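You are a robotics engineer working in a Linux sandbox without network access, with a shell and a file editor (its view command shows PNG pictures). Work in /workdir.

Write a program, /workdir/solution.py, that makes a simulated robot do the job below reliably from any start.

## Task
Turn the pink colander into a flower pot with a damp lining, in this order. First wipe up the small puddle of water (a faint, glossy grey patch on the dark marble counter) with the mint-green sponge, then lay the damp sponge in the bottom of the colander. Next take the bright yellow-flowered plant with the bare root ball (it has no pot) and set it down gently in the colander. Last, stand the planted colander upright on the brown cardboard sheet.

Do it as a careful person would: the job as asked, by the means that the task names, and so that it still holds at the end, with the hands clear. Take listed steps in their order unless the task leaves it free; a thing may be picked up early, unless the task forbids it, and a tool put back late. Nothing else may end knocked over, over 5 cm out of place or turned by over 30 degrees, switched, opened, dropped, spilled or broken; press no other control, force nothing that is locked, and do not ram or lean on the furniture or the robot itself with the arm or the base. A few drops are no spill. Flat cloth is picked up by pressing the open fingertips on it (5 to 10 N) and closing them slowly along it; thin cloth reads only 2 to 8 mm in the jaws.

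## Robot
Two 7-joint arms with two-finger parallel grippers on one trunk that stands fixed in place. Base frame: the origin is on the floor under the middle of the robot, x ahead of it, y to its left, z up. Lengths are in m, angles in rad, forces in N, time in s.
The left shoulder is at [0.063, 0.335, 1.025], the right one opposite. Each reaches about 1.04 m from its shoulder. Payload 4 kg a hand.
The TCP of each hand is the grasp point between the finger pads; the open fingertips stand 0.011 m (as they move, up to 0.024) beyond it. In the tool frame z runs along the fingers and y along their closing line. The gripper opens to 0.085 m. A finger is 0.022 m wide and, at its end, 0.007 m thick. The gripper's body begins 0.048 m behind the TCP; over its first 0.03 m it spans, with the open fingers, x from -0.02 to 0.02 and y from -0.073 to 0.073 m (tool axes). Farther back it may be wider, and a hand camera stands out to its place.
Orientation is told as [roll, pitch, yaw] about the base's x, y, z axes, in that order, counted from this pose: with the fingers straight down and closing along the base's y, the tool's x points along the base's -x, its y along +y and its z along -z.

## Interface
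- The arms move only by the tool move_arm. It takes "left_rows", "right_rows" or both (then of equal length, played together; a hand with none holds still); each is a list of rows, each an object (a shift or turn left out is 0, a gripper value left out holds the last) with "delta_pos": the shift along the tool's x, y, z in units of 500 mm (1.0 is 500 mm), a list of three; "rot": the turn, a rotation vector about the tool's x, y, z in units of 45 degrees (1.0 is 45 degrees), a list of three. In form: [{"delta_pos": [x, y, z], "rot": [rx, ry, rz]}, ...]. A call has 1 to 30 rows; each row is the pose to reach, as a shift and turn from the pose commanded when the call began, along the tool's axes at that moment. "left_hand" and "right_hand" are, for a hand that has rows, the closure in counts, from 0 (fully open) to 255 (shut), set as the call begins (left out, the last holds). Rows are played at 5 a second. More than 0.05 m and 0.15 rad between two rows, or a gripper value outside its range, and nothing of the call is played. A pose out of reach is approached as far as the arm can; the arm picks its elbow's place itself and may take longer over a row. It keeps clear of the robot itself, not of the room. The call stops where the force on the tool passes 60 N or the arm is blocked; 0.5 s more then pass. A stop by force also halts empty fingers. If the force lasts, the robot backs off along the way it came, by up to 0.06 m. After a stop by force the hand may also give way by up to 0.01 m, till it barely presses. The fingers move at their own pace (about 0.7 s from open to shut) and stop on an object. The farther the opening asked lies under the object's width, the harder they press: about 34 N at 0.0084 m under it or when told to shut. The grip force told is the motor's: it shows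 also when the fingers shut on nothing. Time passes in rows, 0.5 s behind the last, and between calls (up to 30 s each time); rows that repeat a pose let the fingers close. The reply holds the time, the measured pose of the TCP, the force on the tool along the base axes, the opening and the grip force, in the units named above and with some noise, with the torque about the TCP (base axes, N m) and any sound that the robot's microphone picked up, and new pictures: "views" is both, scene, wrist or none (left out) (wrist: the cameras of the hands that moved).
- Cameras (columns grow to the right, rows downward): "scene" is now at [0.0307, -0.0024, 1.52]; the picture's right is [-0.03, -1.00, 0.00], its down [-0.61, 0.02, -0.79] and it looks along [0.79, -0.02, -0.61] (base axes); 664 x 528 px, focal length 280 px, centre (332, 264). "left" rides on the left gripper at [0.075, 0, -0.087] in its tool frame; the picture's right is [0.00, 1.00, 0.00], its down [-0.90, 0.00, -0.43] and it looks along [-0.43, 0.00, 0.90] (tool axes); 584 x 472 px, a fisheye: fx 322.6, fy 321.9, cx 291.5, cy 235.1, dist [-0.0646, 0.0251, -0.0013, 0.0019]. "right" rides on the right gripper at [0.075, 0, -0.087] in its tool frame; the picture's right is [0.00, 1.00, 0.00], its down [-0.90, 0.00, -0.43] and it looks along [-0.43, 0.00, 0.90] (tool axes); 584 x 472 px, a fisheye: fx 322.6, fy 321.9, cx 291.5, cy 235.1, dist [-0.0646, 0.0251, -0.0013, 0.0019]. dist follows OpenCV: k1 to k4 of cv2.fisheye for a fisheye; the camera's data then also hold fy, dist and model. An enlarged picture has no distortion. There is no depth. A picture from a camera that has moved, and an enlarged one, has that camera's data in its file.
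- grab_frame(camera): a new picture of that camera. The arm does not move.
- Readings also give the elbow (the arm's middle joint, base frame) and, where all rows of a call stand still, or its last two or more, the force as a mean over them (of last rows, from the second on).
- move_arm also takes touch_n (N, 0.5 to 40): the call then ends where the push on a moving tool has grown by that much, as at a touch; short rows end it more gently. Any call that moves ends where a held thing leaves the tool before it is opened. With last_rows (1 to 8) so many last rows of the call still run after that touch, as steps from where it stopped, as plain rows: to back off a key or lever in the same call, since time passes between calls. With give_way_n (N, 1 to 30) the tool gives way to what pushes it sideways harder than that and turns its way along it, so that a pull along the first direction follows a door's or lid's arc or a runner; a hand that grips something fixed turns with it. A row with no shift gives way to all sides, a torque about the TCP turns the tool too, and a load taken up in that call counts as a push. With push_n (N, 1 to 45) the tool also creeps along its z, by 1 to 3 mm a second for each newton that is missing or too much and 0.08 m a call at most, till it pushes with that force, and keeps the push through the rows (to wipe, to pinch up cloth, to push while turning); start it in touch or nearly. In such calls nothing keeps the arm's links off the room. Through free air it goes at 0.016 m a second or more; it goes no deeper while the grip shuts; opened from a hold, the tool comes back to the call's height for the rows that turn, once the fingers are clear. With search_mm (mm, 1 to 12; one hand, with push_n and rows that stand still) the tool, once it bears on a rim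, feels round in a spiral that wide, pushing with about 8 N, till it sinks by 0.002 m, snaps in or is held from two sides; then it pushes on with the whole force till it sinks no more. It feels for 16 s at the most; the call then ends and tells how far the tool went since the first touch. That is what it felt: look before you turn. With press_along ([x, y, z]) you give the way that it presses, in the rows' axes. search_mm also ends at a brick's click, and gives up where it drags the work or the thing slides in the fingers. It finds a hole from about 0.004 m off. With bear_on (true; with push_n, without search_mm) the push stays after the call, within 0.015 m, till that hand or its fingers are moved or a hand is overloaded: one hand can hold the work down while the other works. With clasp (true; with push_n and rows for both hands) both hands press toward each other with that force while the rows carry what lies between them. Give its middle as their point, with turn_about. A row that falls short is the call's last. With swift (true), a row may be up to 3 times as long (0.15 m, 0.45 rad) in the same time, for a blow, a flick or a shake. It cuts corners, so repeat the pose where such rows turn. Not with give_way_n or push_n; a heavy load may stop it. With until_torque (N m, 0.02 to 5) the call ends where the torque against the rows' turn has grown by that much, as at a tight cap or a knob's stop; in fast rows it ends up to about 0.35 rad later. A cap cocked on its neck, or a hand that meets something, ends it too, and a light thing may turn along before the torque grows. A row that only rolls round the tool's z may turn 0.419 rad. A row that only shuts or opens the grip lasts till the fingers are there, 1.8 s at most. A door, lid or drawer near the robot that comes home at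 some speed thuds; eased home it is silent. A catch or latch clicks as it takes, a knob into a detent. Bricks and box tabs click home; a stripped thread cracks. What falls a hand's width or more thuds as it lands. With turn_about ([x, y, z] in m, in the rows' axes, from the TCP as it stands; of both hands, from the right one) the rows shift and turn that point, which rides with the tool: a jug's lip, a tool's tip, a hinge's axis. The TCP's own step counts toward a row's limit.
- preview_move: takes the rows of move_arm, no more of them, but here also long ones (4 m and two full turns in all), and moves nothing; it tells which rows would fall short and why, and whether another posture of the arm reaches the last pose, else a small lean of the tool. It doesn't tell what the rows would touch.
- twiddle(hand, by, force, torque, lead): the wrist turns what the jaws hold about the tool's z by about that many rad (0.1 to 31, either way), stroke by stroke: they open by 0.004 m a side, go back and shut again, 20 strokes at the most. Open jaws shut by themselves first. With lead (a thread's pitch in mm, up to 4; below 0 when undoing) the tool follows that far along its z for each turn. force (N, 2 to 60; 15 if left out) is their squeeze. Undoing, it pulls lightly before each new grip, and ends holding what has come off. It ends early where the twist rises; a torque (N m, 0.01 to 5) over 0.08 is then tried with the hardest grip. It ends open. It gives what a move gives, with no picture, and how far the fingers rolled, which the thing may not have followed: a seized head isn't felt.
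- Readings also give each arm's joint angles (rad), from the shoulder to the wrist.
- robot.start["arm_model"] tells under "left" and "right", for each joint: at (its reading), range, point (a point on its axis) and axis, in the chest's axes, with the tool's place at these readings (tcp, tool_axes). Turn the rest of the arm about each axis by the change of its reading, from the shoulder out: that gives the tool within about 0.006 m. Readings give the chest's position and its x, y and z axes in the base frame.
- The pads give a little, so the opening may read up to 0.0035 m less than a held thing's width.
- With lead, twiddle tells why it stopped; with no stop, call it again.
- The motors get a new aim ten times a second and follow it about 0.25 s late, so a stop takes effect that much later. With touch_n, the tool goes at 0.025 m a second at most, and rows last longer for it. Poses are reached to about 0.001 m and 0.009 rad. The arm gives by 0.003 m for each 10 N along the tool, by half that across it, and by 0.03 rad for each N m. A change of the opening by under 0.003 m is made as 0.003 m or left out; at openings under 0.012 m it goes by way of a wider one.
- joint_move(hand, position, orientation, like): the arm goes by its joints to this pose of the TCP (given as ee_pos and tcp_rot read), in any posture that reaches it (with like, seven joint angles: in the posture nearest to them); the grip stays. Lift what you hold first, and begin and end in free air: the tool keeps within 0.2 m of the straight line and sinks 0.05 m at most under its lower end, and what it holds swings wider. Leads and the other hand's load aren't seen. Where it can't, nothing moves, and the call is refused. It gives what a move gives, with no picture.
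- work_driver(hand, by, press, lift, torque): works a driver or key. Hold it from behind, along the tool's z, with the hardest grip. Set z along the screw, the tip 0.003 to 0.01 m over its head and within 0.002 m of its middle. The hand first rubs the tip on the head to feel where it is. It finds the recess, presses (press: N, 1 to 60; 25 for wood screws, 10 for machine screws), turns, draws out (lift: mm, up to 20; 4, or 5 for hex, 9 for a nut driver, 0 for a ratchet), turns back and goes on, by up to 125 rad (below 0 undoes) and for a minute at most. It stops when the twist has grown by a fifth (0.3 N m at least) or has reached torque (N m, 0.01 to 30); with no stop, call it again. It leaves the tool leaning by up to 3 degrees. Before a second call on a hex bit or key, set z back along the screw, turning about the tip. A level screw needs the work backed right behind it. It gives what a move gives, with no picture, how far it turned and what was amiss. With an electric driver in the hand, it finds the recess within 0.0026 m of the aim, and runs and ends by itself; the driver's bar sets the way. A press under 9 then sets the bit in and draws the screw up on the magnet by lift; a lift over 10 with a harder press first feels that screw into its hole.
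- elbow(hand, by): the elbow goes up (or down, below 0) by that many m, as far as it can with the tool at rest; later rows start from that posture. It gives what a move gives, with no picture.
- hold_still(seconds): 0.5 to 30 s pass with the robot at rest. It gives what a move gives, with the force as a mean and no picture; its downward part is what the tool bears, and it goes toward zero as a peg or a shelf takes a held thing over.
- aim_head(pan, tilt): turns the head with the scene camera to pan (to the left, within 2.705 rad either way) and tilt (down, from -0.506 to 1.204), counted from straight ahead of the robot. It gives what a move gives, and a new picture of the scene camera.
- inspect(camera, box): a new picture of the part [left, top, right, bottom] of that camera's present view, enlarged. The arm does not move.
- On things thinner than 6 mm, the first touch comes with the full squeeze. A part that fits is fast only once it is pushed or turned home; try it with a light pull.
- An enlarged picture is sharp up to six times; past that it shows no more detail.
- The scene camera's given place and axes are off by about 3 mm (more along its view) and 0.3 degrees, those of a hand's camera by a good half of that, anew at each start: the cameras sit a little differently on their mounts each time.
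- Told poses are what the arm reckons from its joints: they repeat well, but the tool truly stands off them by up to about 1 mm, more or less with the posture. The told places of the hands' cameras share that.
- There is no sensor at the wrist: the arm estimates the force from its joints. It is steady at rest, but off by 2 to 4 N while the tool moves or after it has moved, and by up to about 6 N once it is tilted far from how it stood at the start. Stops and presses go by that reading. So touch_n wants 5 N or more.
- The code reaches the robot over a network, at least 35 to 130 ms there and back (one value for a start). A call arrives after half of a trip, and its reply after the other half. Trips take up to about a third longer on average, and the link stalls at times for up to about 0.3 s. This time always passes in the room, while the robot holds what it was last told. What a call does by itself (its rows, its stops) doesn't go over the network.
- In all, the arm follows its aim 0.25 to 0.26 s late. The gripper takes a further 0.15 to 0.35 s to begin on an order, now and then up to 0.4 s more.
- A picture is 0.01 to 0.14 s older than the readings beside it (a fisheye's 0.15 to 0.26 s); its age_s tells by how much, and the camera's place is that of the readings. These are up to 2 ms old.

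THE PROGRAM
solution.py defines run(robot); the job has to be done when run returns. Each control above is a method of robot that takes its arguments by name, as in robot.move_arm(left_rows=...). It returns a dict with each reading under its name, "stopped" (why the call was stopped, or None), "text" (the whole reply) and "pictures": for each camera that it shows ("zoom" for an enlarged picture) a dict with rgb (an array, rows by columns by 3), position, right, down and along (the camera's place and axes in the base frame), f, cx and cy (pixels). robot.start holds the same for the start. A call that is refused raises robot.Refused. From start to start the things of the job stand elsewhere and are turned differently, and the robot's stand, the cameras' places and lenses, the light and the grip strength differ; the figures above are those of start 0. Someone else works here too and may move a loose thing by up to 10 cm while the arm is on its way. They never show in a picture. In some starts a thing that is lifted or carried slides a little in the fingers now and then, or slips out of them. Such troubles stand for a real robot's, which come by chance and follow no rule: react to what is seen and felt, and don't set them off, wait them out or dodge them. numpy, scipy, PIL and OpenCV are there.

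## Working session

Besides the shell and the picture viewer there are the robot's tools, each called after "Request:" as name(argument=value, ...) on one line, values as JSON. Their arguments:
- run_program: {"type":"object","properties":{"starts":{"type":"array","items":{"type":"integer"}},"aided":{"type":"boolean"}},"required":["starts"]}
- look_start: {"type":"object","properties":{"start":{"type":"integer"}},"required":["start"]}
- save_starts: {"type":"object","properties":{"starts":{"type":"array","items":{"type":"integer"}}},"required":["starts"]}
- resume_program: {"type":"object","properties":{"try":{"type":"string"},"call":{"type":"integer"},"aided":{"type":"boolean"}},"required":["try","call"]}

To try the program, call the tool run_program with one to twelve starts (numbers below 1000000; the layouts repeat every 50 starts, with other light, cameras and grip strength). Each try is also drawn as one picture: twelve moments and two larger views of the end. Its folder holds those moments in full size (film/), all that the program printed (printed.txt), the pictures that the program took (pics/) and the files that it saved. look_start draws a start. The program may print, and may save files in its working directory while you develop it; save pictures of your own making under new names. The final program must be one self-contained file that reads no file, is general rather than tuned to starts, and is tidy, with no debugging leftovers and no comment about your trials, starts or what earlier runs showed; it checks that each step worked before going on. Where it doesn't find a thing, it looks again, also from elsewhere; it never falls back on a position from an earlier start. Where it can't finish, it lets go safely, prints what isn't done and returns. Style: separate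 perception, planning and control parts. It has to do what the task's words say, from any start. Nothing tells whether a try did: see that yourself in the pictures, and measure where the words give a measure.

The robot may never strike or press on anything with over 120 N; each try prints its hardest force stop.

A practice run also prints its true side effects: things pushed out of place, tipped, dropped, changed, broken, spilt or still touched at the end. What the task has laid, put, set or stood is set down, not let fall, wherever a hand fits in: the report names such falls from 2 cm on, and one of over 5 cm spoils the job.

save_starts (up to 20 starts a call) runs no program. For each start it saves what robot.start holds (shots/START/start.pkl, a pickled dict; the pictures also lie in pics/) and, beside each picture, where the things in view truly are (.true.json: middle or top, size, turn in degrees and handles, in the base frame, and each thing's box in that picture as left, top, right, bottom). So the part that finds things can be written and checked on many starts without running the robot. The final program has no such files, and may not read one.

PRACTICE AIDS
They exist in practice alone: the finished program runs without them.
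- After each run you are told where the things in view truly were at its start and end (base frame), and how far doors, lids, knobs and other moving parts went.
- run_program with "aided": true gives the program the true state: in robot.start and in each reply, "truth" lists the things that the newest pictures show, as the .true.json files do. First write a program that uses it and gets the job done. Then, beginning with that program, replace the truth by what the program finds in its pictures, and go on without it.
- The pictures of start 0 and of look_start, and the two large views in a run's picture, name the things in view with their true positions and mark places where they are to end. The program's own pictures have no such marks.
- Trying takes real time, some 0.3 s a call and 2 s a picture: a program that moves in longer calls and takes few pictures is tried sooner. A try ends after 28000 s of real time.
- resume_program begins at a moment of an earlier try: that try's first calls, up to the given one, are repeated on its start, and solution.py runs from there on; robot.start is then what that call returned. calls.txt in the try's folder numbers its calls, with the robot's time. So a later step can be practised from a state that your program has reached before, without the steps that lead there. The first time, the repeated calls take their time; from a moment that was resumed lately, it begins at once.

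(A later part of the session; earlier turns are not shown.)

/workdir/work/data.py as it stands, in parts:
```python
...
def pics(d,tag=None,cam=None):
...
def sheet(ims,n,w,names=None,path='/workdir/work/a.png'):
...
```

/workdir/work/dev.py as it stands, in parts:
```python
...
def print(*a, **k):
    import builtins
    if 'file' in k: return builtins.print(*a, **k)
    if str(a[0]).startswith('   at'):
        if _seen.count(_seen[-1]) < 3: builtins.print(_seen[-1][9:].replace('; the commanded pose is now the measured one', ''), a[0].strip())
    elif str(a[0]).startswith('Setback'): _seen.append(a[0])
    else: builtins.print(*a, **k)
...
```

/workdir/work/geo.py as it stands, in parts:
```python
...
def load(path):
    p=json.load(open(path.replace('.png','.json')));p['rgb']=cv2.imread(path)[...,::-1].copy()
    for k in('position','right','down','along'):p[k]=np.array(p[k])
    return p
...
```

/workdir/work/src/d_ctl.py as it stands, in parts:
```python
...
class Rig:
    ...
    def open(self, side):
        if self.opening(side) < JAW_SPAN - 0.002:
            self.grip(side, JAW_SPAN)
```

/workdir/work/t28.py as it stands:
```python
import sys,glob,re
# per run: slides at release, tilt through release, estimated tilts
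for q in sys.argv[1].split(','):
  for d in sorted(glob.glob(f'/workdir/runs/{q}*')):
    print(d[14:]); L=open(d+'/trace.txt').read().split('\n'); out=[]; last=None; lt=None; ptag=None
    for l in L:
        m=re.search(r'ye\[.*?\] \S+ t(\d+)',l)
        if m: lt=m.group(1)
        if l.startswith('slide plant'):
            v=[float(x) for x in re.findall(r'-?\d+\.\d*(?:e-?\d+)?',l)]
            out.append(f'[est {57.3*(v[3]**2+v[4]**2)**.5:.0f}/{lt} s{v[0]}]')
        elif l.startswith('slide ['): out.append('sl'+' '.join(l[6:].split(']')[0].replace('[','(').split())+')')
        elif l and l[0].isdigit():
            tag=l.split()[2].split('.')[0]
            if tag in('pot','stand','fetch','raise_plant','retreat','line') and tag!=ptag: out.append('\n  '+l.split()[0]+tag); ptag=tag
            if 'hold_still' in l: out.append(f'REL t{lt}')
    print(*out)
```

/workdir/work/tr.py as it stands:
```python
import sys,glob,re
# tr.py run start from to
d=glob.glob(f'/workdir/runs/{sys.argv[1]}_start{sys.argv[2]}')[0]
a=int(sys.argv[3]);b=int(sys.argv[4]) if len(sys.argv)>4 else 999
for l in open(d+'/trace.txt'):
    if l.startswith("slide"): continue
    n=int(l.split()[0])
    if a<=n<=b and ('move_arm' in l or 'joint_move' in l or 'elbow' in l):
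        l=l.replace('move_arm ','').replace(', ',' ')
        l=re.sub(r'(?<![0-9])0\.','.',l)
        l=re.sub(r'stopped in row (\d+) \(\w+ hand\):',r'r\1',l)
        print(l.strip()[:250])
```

Request:
run_program(starts=[0,1,2,4,5,6,8,9], aided=true)

```text
start 0: the program ran to its end; ended at 499 s after 228 calls; force stops 0; side effects: none; picture: runs/051_start0/film.png
truly, at the start (base frame, m): mint sponge middle [0.55, -0.42, 0.922]; colander middle [0.539, -0.148, 0.976], turned -82.0 degrees; yellow kalanchoe middle [0.723, 0.355, 1.023], turned -126.0 degrees; spray card top [0.908, 0.007, 0.913], turned 177.0 degrees
truly, at the end (base frame, m): mint sponge middle [0.89, 0.018, 0.961]; colander middle [0.89, 0.018, 0.98], turned -83.0 degrees; yellow kalanchoe middle [0.907, 0.009, 1.083], turned -115.0 degrees; spray card top [0.908, 0.007, 0.913], turned 177.0 degrees; rain boot middle [0.28, -1.0, 1.096], turned -70.0 degrees; lid middle [0.51, -0.85, 1.087], turned 90.0 degrees; spray paint can middle [0.51, -0.85, 0.998], turned 90.0 degrees; cream kalanchoe middle [0.551, 0.648, 1.032], turned 90.0 degrees
truly, parts that move: plant mister trigger turns from 0 (shut) to 20 (open) degrees: -0 at the start, -0 to -0 on the way, -0 at the end; kitchen scale tare button slides from 0 (shut) to 2 (open) mm: -0 at the start, -0 to -0 on the way, -0 at the end
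dropped at [0.63 0.11 1.13] -50 [0.659, 0.123, 1.165] 74
harness drop. at 73 pot
dropped at [0.61 0.08 1.13] -50 [0.643, 0.096, 1.152] 92
harness drop. at 111 pot
The job is done.
steps wipe line pot retreat pot retreat raise_plant pot stand
END min[0.89, 0.018, 0.961] tNone col[0.89, 0.018, 0.98] t0 yel[0.907, 0.009, 1.083] t5

start 1: the program ran to its end; ended at 676 s after 304 calls; force stops 0; side effects: none; picture: runs/051_start1/film.png
truly, at the start (base frame, m): mint sponge middle [0.55, -0.37, 0.922]; colander middle [0.555, -0.087, 0.976], turned -172.0 degrees; yellow kalanchoe middle [0.505, 0.403, 1.023], turned -51.0 degrees; spray card top [0.921, 0.084, 0.913], turned -86.0 degrees
truly, at the end (base frame, m): mint sponge middle [0.915, 0.089, 0.961]; colander middle [0.915, 0.089, 0.98], turned -150.0 degrees; yellow kalanchoe middle [0.931, 0.086, 1.083], turned -99.0 degrees; spray card top [0.921, 0.084, 0.913], turned -86.0 degrees; rain boot middle [0.28, -0.95, 1.096], turned -70.0 degrees; lid middle [0.51, -0.8, 1.087], turned 90.0 degrees; spray paint can middle [0.51, -0.8, 0.998], turned 90.0 degrees; cream kalanchoe middle [0.55, 0.698, 1.034], turned 90.0 degrees
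truly, parts that move: left wall cupboard door turns from 0 (shut) to 108 (open) degrees: 0 at the start, 0 to 0 on the way, 0 at the end
dropped at [0.5  0.35 1.13] -30 [0.508, 0.361, 1.189] 30
harness drop. at 76 pot
dropped at [0.51 0.28 1.13] -40 [0.534, 0.3, 1.162] 63
harness drop. at 116 pot
The job is done.
steps wipe line pot retreat pot retreat raise_plant raise_plant raise_plant pot stand
END min[0.915, 0.089, 0.961] tNone col[0.915, 0.089, 0.98] t0 yel[0.931, 0.086, 1.083] t5

start 2: the program ran to its end; ended at 429 s after 207 calls; force stops 0; side effects: none; picture: runs/051_start2/film.png
truly, at the start (base frame, m): mint sponge middle [0.5, -0.37, 0.922]; colander middle [0.442, -0.058, 0.976], turned -89.0 degrees; yellow kalanchoe middle [0.506, 0.363, 1.023], turned 27.0 degrees; spray card top [0.848, 0.17, 0.913], turned 84.0 degrees
truly, at the end (base frame, m): mint sponge middle [0.849, 0.169, 0.961]; colander middle [0.849, 0.171, 0.98], turned -92.0 degrees; yellow kalanchoe middle [0.832, 0.184, 1.083], turned 59.0 degrees; spray card top [0.848, 0.17, 0.913], turned 84.0 degrees; lid middle [0.46, -0.8, 1.087], turned 90.0 degrees; rain boot middle [0.23, -0.95, 1.096], turned -70.0 degrees; spray paint can middle [0.46, -0.8, 0.998], turned 90.0 degrees; cream kalanchoe middle [0.501, 0.698, 1.032], turned 90.0 degrees; orange mini rose middle [0.503, 0.818, 1.043], turned 90.0 degrees; nursery pot middle [0.514, 0.696, 0.958], turned 90.0 degrees
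truly, parts that move: plant mister trigger turns from 0 (shut) to 20 (open) degrees: -0 at the start, -0 to -0 on the way, -0 at the end; kitchen scale tare button slides from 0 (shut) to 2 (open) mm: -0 at the start, -0 to -0 on the way, -0 at the end
dropped at [0.5  0.25 1.13] -40 [0.494, 0.274, 1.192] 38
harness drop. at 76 pot
dropped at [0.46 0.05 1.13] -30 [0.448, 0.056, 1.199] 24
harness drop. at 116 pot
The job is done.
steps wipe line pot retreat pot retreat pot stand
END min[0.849, 0.169, 0.961] tNone col[0.849, 0.171, 0.98] t0 yel[0.832, 0.184, 1.083] t3

start 4: the program ran to its end; ended at 438 s after 209 calls; force stops 0; side effects: none; picture: runs/051_start4/film.png
truly, at the start (base frame, m): mint sponge middle [0.55, -0.37, 0.922]; colander middle [0.507, 0.029, 0.976], turned -81.0 degrees; yellow kalanchoe middle [0.482, 0.351, 1.023], turned -26.0 degrees; spray card top [0.89, 0.2, 0.913], turned 173.0 degrees
truly, at the end (base frame, m): mint sponge middle [0.893, 0.205, 0.961]; colander middle [0.892, 0.206, 0.98], turned -82.0 degrees; yellow kalanchoe middle [0.9, 0.221, 1.084], turned -28.0 degrees; spray card top [0.89, 0.2, 0.913], turned 173.0 degrees; rain boot middle [0.28, -0.95, 1.096], turned -70.0 degrees; lid middle [0.51, -0.8, 1.087], turned 90.0 degrees; spray paint can middle [0.51, -0.8, 0.998], turned 90.0 degrees; cream kalanchoe middle [0.551, 0.698, 1.032], turned 90.0 degrees
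truly, parts that move: kitchen scale tare button slides from 0 (shut) to 2 (open) mm: -0 at the start, -0 to -0 on the way, -0 at the end; plant mister trigger turns from 0 (shut) to 20 (open) degrees: -0 at the start, -0 to -0 on the way, -0 at the end
dropped at [0.51 0.07 1.13] -30 [0.511, 0.073, 1.195] 23
harness drop. at 76 pot
dropped at [0.49 0.26 1.13] -40 [0.501, 0.282, 1.178] 49
harness drop. at 119 pot
The job is done.
steps wipe line pot retreat pot retreat pot stand
END min[0.893, 0.205, 0.961] tNone col[0.892, 0.206, 0.98] t0 yel[0.9, 0.221, 1.084] t3

start 5: the program ran to its end; ended at 1250 s after 587 calls; force stops 0; side effects: none; picture: runs/051_start5/film.png
truly, at the start (base frame, m): mint sponge middle [0.55, -0.42, 0.922]; colander middle [0.557, -0.184, 0.976], turned -3.0 degrees; yellow kalanchoe middle [0.595, 0.334, 1.023], turned 147.0 degrees; spray card top [0.87, -0.038, 0.913], turned 90.0 degrees
truly, at the end (base frame, m): mint sponge middle [0.54, -0.22, 0.971]; colander middle [0.558, -0.185, 0.976], turned -53.0 degrees; yellow kalanchoe middle [0.571, 0.19, 1.023], turned 58.0 degrees; spray card top [0.87, -0.038, 0.913], turned 90.0 degrees; rain boot middle [0.28, -1.0, 1.096], turned -70.0 degrees; lid middle [0.51, -0.85, 1.087], turned 90.0 degrees; spray paint can middle [0.51, -0.85, 0.998], turned 90.0 degrees
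truly, parts that move: plant mister trigger turns from 0 (shut) to 20 (open) degrees: -0 at the start, -0 to -0 on the way, -0 at the end
dropped at [0.58 0.1  1.13] -30 [0.575, 0.089, 1.203] 24
harness drop. at 75 pot
dropped at [ 0.57 -0.11  1.13] -50 [0.567, -0.122, 1.071] 28
harness drop. at 115 pot
stopped in row 12 (right hand): the held thing left the tool. at 118 retreat.put_plant_down
the right hand fell short of [ 0.545 -0.156  0.993]. at 142 raise_plant.take_plant
the right hand fell short of [ 0.502 -0.164  1.004]. at 170 raise_plant.take_plant
the plant was not found. at 233 locate_plant.search.inspect_plant
the sponge is no longer where it was seen. at 367 line.take_sponge
the sponge is no longer where it was seen. at 383 line.take_sponge
Not done: set the plant in the colander; stand the colander on the cardboard.
steps wipe line pot retreat pot retreat raise_plant retreat raise_plant retreat stand fetch raise_plant line retreat line retreat line retreat line retreat line retreat line retreat line retreat line retreat line retreat line retreat line retreat line retreat line retreat line retreat
END min[0.54, -0.22, 0.971] tNone col[0.558, -0.185, 0.976] t0 yel[0.571, 0.19, 1.023] t0

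start 6: the program ran to its end; ended at 440 s after 207 calls; force stops 0; side effects: none; picture: runs/051_start6/film.png
truly, at the start (base frame, m): mint sponge middle [0.55, -0.37, 0.922]; colander middle [0.534, -0.009, 0.976], turned 72.0 degrees; yellow kalanchoe middle [0.491, 0.309, 1.023], turned 142.0 degrees; spray card top [0.887, 0.015, 0.913], turned 94.0 degrees
truly, at the end (base frame, m): mint sponge middle [0.882, 0.019, 0.961]; colander middle [0.885, 0.019, 0.98], turned 74.0 degrees; yellow kalanchoe middle [0.883, 0.004, 1.083], turned 157.0 degrees; spray card top [0.887, 0.015, 0.913], turned 94.0 degrees; rain boot middle [0.28, -0.95, 1.096], turned -70.0 degrees; lid middle [0.51, -0.8, 1.087], turned 90.0 degrees; spray paint can middle [0.51, -0.8, 0.998], turned 90.0 degrees; cream kalanchoe middle [0.551, 0.698, 1.032], turned 90.0 degrees
truly, parts that move: plant mister trigger turns from 0 (shut) to 20 (open) degrees: -0 at the start, -0 to -0 on the way, -0 at the end
dropped at [0.54 0.01 1.13] -30 [0.533, -0.003, 1.202] 29
harness drop. at 75 pot
dropped at [0.53 0.11 1.13] -30 [0.519, 0.099, 1.203] 27
harness drop. at 115 pot
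The job is done.
steps wipe line pot retreat pot retreat pot stand
END min[0.882, 0.019, 0.961] tNone col[0.885, 0.019, 0.98] t0 yel[0.883, 0.004, 1.083] t3

start 8: the program ran to its end; ended at 434 s after 206 calls; force stops 0; side effects: none; picture: runs/051_start8/film.png
truly, at the start (base frame, m): mint sponge middle [0.5, -0.37, 0.922]; colander middle [0.469, -0.07, 0.976], turned -109.0 degrees; yellow kalanchoe middle [0.634, 0.395, 1.023], turned 108.0 degrees; spray card top [0.86, 0.098, 0.913], turned -178.0 degrees
truly, at the end (base frame, m): mint sponge middle [0.854, 0.092, 0.961]; colander middle [0.855, 0.094, 0.98], turned -114.0 degrees; yellow kalanchoe middle [0.84, 0.089, 1.083], turned 124.0 degrees; spray card top [0.86, 0.098, 0.913], turned -178.0 degrees; lid middle [0.46, -0.8, 1.087], turned 90.0 degrees; rain boot middle [0.23, -0.95, 1.096], turned -70.0 degrees; spray paint can middle [0.46, -0.8, 0.998], turned 90.0 degrees; cream kalanchoe middle [0.501, 0.698, 1.032], turned 90.0 degrees; orange mini rose middle [0.503, 0.818, 1.043], turned 90.0 degrees; nursery pot middle [0.514, 0.696, 0.958], turned 90.0 degrees
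truly, parts that move: plant mister trigger turns from 0 (shut) to 20 (open) degrees: -0 at the start, -0 to -0 on the way, -0 at the end; left wall cupboard door turns from 0 (shut) to 108 (open) degrees: 0 at the start, 0 to 0 on the way, 0 at the end
dropped at [0.63 0.35 1.13] -40 [0.623, 0.349, 1.208] 31
harness drop. at 76 pot
dropped at [0.6  0.25 1.13] -40 [0.59, 0.252, 1.202] 36
harness drop. at 116 pot
The job is done.
steps wipe line pot retreat pot retreat pot stand
END min[0.854, 0.092, 0.961] tNone col[0.855, 0.094, 0.98] t0 yel[0.84, 0.089, 1.083] t3

start 9: the program ran to its end; ended at 476 s after 230 calls; force stops 0; side effects: none; picture: runs/051_start9/film.png
truly, at the start (base frame, m): mint sponge middle [0.5, -0.37, 0.922]; colander middle [0.479, -0.059, 0.976], turned -6.0 degrees; yellow kalanchoe middle [0.571, 0.353, 1.023], turned -32.0 degrees; spray card top [0.851, 0.155, 0.913], turned -101.0 degrees
truly, at the end (base frame, m): mint sponge middle [0.844, 0.155, 0.961]; colander middle [0.848, 0.155, 0.98], turned 35.0 degrees; yellow kalanchoe middle [0.865, 0.159, 1.083], turned -73.0 degrees; spray card top [0.851, 0.155, 0.913], turned -101.0 degrees; lid middle [0.46, -0.8, 1.087], turned 90.0 degrees; rain boot middle [0.23, -0.95, 1.096], turned -70.0 degrees; spray paint can middle [0.46, -0.8, 0.998], turned 90.0 degrees; cream kalanchoe middle [0.501, 0.698, 1.032], turned 90.0 degrees; nursery pot middle [0.514, 0.696, 0.958], turned 90.0 degrees
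truly, parts that move: kitchen scale tare button slides from 0 (shut) to 2 (open) mm: -0 at the start, -0 to -0 on the way, -0 at the end; left wall cupboard door turns from 0 (shut) to 108 (open) degrees: 0 at the start, 0 to 0 on the way, 0 at the end; plant mister trigger turns from 0 (shut) to 20 (open) degrees: -0 at the start, -0 to -0 on the way, -0 at the end
dropped at [0.53 0.21 1.13] -50 [0.636, 0.393, 0.956] 81
harness drop. at 75 pot
dropped at [0.5  0.02 1.13] -40 [0.516, 0.019, 1.197] 30
harness drop. at 139 pot
The job is done.
steps wipe line pot retreat raise_plant pot retreat pot stand
END min[0.844, 0.155, 0.961] tNone col[0.848, 0.155, 0.98] t0 yel[0.865, 0.159, 1.083] t7
```

```bash
cd /workdir/work; python t28.py 051_start5,051_start1,051_start0 | cut -c1-200| grep -v "^  [0-9]*\(line\|retreat\) *$"; python tr.py 051 5 114 175 | grep -v "survey\|locate" | cut -c1-200; cat > t32.py <<'E'
import sys
from data import *
P=pics('/workdir/runs/'+sys.argv[1]); L=json.load(open('/workdir/runs/'+sys.argv[1]+'/piclog.json'))
P=[p for p in P if int(sys.argv[2])<=int(os.path.basename(p['file'])[:3])<=int(sys.argv[3]) and p['cam']!='scene' and (len(sys.argv)<5 or any(k in p['tag'] for k in sys.argv[4].split(',')))]
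print(len(P))
sheet([np.clip(p['rgb']*1.2,0,255) for p in P[:24]],6,320,[os.path.basename(p['file'])[:3]+p['tag'][-24:] for p in P])
E
python t32.py 051_start5 115 385 survey,take_,inspect_plant
```

```text
051_start5

  37line [est 3/0 s1.5] 
  59pot 
  76retreat sl(-16.8 10.2 8.9) [est 3/0 s1.52] 
  99pot 
  116retreat [est 58/43 s0.98] 
  136raise_plant 
  143retreat [est 58/39 s0.95] [est 84/39 s0.47] [est 59/39 s0.97] 
  164raise_plant 
  171retreat [est 4/42 s0.84] [est 4/42 s0.87] [est 48/42 s0.84] [est 5/42 s0.82] [est 47/42 s0.86] [est 1/42 s0.84] [est 5/42 s0.85] [est 3/42 s0.87] [est 4/42 s0.91] [est 2/42 s0.94] [est 5/42 s0.91
  280stand [est 43/42 s1.0] 
  304fetch [est 46/42 s1.29] 
  330raise_plant [est 2/0 s1.43] 
  368retreat [est 3/0 s1.42] 
  384retreat [est 4/0 s1.43] 
  400retreat [est 3/0 s1.42] 
  416retreat [est 2/0 s1.39] 
  432retreat [est 4/0 s1.43] 
  448retreat [est 2/0 s1.42] 
  464retreat [est 2/0 s1.42] 
  480retreat [est 3/0 s1.42] 
  496retreat [est 2/0 s1.42] 
  512retreat [est 2/0 s1.42] 
  528retreat [est 3/0 s1.44] 
  544retreat [est 4/0 s1.44] 
  560retreat [est 2/0 s1.44] 
  576retreat [est 4/0 s1.43]
051_start1

  38line [est 3/0 s1.36] 
  60pot 
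  77retreat sl(-11. 3. 20.) [est 7/0 s1.36] 
  100pot 
  117retreat sl(-25.9 10.9 12.8) [est 78/74 s1.41] 
  140raise_plant sl(-18.5 0.9 39.2) [est 75/76 s1.47] sl( 8.2 4.9 30.2) [est 81/81 s1.36] sl( 0.1 -0. 0.2) [est 2/0 s1.29] 
  239pot sl(-0.1 -0.1 0.2) sl(-0.1 -0.1 0.1) sl( 0.1 -0.1 0.) REL t3 sl(-27.9 14.7 42.2) [est 7/5 s1.51] 
  281stand [est 6/5 s1.4]
051_start0

  37line [est 2/0 s1.37] 
  57pot 
  74retreat sl(-8.5 9.9 17.) [est 1/0 s1.36] 
  96pot 
  112retreat [est 81/81 s1.46] 
  126raise_plant sl( 0.1 -0.1 0.4) [est 1/0 s1.34] 
  160pot sl(-0. 0.1 -0.2) sl(-0.1 0.1 -0.3) sl(-0. -0.1 -0.1) REL t6 sl( 0.1 20.3 32.) [est 8/5 s1.48] 
  202stand [est 5/5 s1.42]
114 232.7 pot r [.5543 -.1294 1.1624] F [1.8 2.1 -.8] w .0852 g .0 q [.2 .2 .1 1.5 2.6 -1.0 -2.1] | co[.556 -.178 .976] -8.0 t0 ye[.567 -.122 1.071] 163.0 t28
116 234.6 retreat.holds_plant.grip_ball r [.5546 -.13 1.1647] F [-.1 1.1 2.1] w .0765 g 25.5 q [.2 .2 .1 1.5 2.6 -1.1 -2.1] | co[.556 -.178 .976] -8.0 t0 ye[.57 -.124 1.071] 165.0 t28
117 236.3 retreat.holds_plant.grip_ball r [.5544 -.1301 1.1648] F [.7 2.4 -2.5] w .0759 g 19.7 q [.2 .2 .1 1.5 2.6 -1.1 -2.1] | co[.556 -.178 .976] -8.0 t0 ye[.569 -.124 1.071] 165.0 t28
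118 239.2 retreat.put_plant_down r [.5719 .0409 1.127] F [1.8 1.8 -2.6] w .0732 g .1 q [.3 .3 -.1 1.7 2.2 -.4 -1.9] | co[.565 -.146 .999] -2.0 t25 ye[.554 -.038 1.053] 158.0 t57 STOP r12 the held thin
119 240.6 retreat.holds_plant.grip_ball r [.572 .0408 1.1269] F [2.4 2.0 -1.5] w .0708 g .3 q [.3 .3 -.1 1.7 2.2 -.4 -1.9] | co[.565 -.145 .999] -2.0 t25 ye[.554 -.038 1.052] 158.0 t57
120 242.5 retreat.holds_plant.grip_ball r [.5719 .0408 1.127] F [2.1 2.0 -1.4] w .0852 g .0 q [.3 .3 -.1 1.7 2.2 -.4 -1.9] | co[.565 -.147 .999] -2.0 t24 ye[.554 -.04 1.053] 158.0 t56
121 245.1 retreat r [.5404 .0026 1.2011] F [1.6 3.3 -2.1] w .0852 g .1 q [.4 .1 -.0 1.7 2.4 -.6 -2.2] | co[.564 -.184 .976] -2.0 t0 ye[.502 -.131 1.043] 108.0 t43
136 283.7 raise_plant.take_plant joint_move r [.4866 -.521 1.2298] F [-1.2 .5 .1] w .0852 g .0 q [-.5 .3 .0 1.0 -.2 1.7 1.2] | co[.564 -.184 .976] -2.0 t0 ye[.502 -.131 1.043] 108.0 t43
137 287.9 raise_plant.take_plant joint_move r [.5749 -.1878 1.1634] F [.4 1.9 -.3] w .0852 g .0 q [.0 .6 -.0 .8 -.4 1.8 2.5] | co[.564 -.184 .976] -2.0 t0 ye[.502 -.131 1.043] 108.0 t43
139 290.4 raise_plant.take_plant r [.5619 -.1813 1.0545] F [-.4 .4 1.1] w .0852 g .0 q [.0 .5 -.1 1.2 -.3 1.5 2.6] | co[.564 -.184 .976] -2.0 t0 ye[.502 -.131 1.043] 108.0 t43
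141 291.4 raise_plant.take_plant r [.5613 -.1811 1.0477] F [.9 1.0 -.7] w .0852 g .1 q [.0 .6 -.1 1.2 -.3 1.5 2.7] | co[.564 -.184 .976] -2.0 t0 ye[.502 -.131 1.043] 108.0 t43
142 295.4 raise_plant.take_plant r [.5539 -.1604 1.0146] F [11.8 -6.2 31.1] w .0864 g 1.0 q [.0 .5 -.1 1.3 -.4 1.3 2.7] | co[.554 -.173 .976] -1.0 t0 ye[.501 -.13 1.055] 146.0 t35
143 298.2 retreat r [.5512 -.1771 1.0887] F [.8 1.6 -.1] w .0852 g .0 q [.0 .5 -.1 1.1 -.3 1.6 2.6] | co[.55 -.172 .976] .0 t0 ye[.478 -.13 1.048] 124.0 t39
164 354.4 raise_plant.take_plant joint_move r [.4924 -.5082 1.2302] F [-.6 .5 -.2] w .0852 g .1 q [-.5 .3 .0 1.0 -.2 1.7 1.3] | co[.55 -.172 .976] .0 t0 ye[.478 -.13 1.048] 124.0 t39
165 358.9 raise_plant.take_plant joint_move r [.5662 -.1638 1.1637] F [.4 1.1 1.5] w .0852 g .1 q [.1 .6 -.0 .7 -.4 1.9 2.6] | co[.55 -.172 .976] .0 t0 ye[.478 -.13 1.048] 124.0 t39
167 361.2 raise_plant.take_plant r [.5318 -.1867 1.0786] F [-.6 1.4 .1] w .0852 g .1 q [.1 .4 -.0 1.2 -.4 1.5 2.7] | co[.55 -.172 .976] .0 t0 ye[.478 -.13 1.048] 124.0 t39
169 362.6 raise_plant.take_plant r [.5161 -.1897 1.0587] F [1.7 .8 -.6] w .0852 g .2 q [.1 .4 -.0 1.4 -.4 1.4 2.7] | co[.55 -.172 .976] .0 t0 ye[.478 -.13 1.048] 124.0 t39
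170 366.5 raise_plant.take_plant r [.5105 -.1676 1.0191] F [12.6 -3.9 22.7] w .0861 g 1.1 q [.1 .4 -.0 1.5 -.4 1.2 2.7] | co[.533 -.165 .976] 1.0 t0 ye[.471 -.137 1.053] 166.0 t41
171 369.3 retreat r [.507 -.1852 1.0999] F [.4 1.7 -.8] w .0852 g .1 q [.1 .4 -.0 1.3 -.4 1.5 2.7] | co[.527 -.165 .976] 2.0 t0 ye[.463 -.137 1.052] 165.0 t42
49
```

View /workdir/work/a.png

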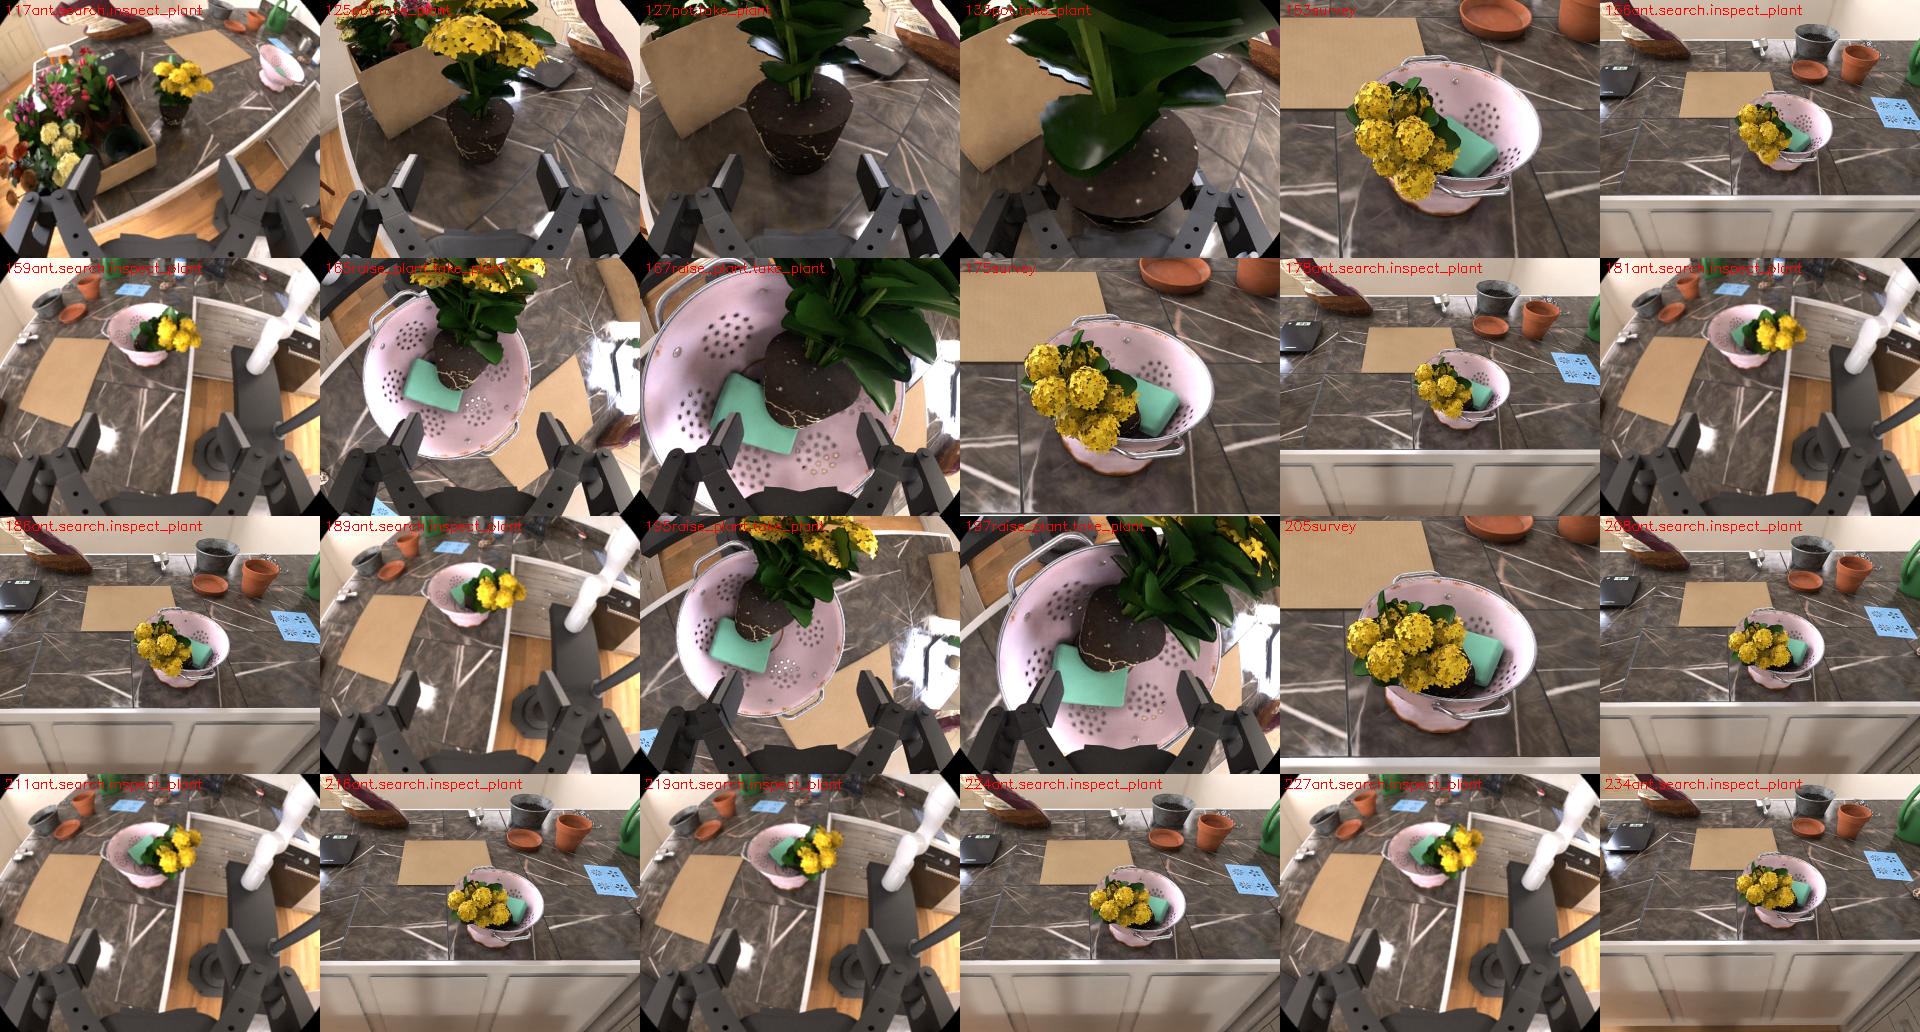

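```bash
cd /workdir/work; cat build.sh; wc -l src/*; cat src/a_head.py
```

```text
#!/bin/sh
cd /workdir/work && cat src/a_head.py src/b_see.py src/c_plan.py src/d_ctl.py src/e_job.py "$@" > ../solution.py && python -c "import ast;ast.parse(open('../solution.py').read())" && wc -l ../solution.py
  131 src/a_head.py
  480 src/b_see.py
  366 src/c_plan.py
  130 src/d_ctl.py
  465 src/e_job.py
 1572 total
"""Wipe up the puddle, line the colander with the sponge, plant it and stand it on the cardboard."""
from collections import Counter
from dataclasses import dataclass
from functools import lru_cache
from typing import Callable

import cv2
import numpy as np
from scipy.optimize import minimize
from scipy.spatial.transform import Rotation

# ------------------------------------------------------------------ the things and their measures

COUNTER = 0.91                  # height of the work top
WORK_AREA = (0.30, 1.06, -0.66, 0.62)   # x and y bounds of what the arms can work on

SPONGE_LENGTH, SPONGE_WIDTH, SPONGE_HEIGHT = 0.096, 0.064, 0.024
SHEET_LENGTH, SHEET_WIDTH, SHEET_HEIGHT = 0.36, 0.30, 0.003

RIM_RADIUS, RIM_HEIGHT = 0.1205, 0.130
HANDLE_REACH, HANDLE_HALF, HANDLE_HEIGHT = 0.1365, 0.027, 0.1245
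FOOT_RADIUS = 0.072
LINING_HEIGHT = 0.041           # underside of the sponge in the colander, over the colander's foot
BED_HEIGHT = 0.059              # and its top, once the plant weighs on it

BALL_FOOT, BALL_TOP, BALL_HEIGHT = 0.033, 0.0425, 0.070     # radii and height of the root ball
LEAF_REACH, BLOOM_REACH = 0.10, 0.16        # from the ball's middle to the leaves and to the flowers
CROWN_RADIUS = 0.08
UPRIGHT = np.radians(18)        # a plant that leans less than this stands
LYING = np.radians(81)          # the lean of a plant that lies on the counter

UP = np.array([0.0, 0.0, 1.0])


# ------------------------------------------------------------------ geometry

def level(angle):
    """The level unit vector (or vectors) with that bearing."""
    return np.stack([np.cos(angle), np.sin(angle), np.zeros_like(angle)], -1)


def bearing(vector):
    return float(np.arctan2(vector[1], vector[0]))


def wrap(angle, period=2 * np.pi):
    return (angle + period / 2) % period - period / 2


def at_height(point, z):
    return np.array([point[0], point[1], z], float)


def gap(a, b):
    """Level distance between two points."""
    return float(np.hypot(a[0] - b[0], a[1] - b[1]))


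def unit(vector):
    return vector / max(np.linalg.norm(vector), 1e-9)


def best_of(options):
    """The option of least cost among pairs of cost and option, or None."""
    return min(options, key=lambda entry: entry[0])[1] if options else None


def turn(axis, angle):
    return Rotation.from_euler(axis, angle).as_matrix()


def angle_between(a, b):
    """Size of the turn between two orientations."""
    return float(Rotation.from_matrix(a.T @ b).magnitude())


def tilt_to(axis):
    """The shortest turn that takes the vertical to that axis."""
    return Rotation.from_rotvec(unit(np.cross(UP, axis)) * np.arccos(np.clip(axis[2], -1, 1))).as_matrix()


FINGERS_DOWN = np.diag([1.0, -1.0, -1.0])       # hand camera ahead, jaws closing sideways


def hand_axes(heading, lean=0.0, roll=0.0):
    """Tool axes with the fingers swung from straight down toward the heading by lean."""
    return turn('z', heading) @ turn('y', -lean) @ FINGERS_DOWN @ turn('z', roll)


@dataclass
class Pose:
    """Place and axes of a tool."""
    point: np.ndarray
    axes: np.ndarray

    def shifted(self, shift):
        return Pose(self.point + shift, self.axes)

    def raised_to(self, z):
        return Pose(at_height(self.point, z), self.axes)

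    def backed(self, distance):
        return self.shifted(-distance * self.axes[:, 2])

    def tipped(self, angle):
        """Turned about the jaws' closing line, the fingers toward the hand's camera."""
        return Pose(self.point, self.axes @ turn('y', angle))

    def toward(self, other, share):
        whole = Rotation.from_matrix(self.axes.T @ other.axes).as_rotvec()
        return Pose(self.point + share * (other.point - self.point),
                    self.axes @ Rotation.from_rotvec(share * whole).as_matrix())


@dataclass
class Spot:
    """Where a thing stands: the middle of its underside, and the bearing of its long axis if known."""
    place: np.ndarray
    yaw: float = None


@dataclass
class Plant:
    """The middle of the root ball, and the direction from there to the flowers."""
    ball: np.ndarray
    axis: np.ndarray

    @property
    def tilt(self):
        return float(np.arccos(np.clip(self.axis[2], -1, 1)))
```

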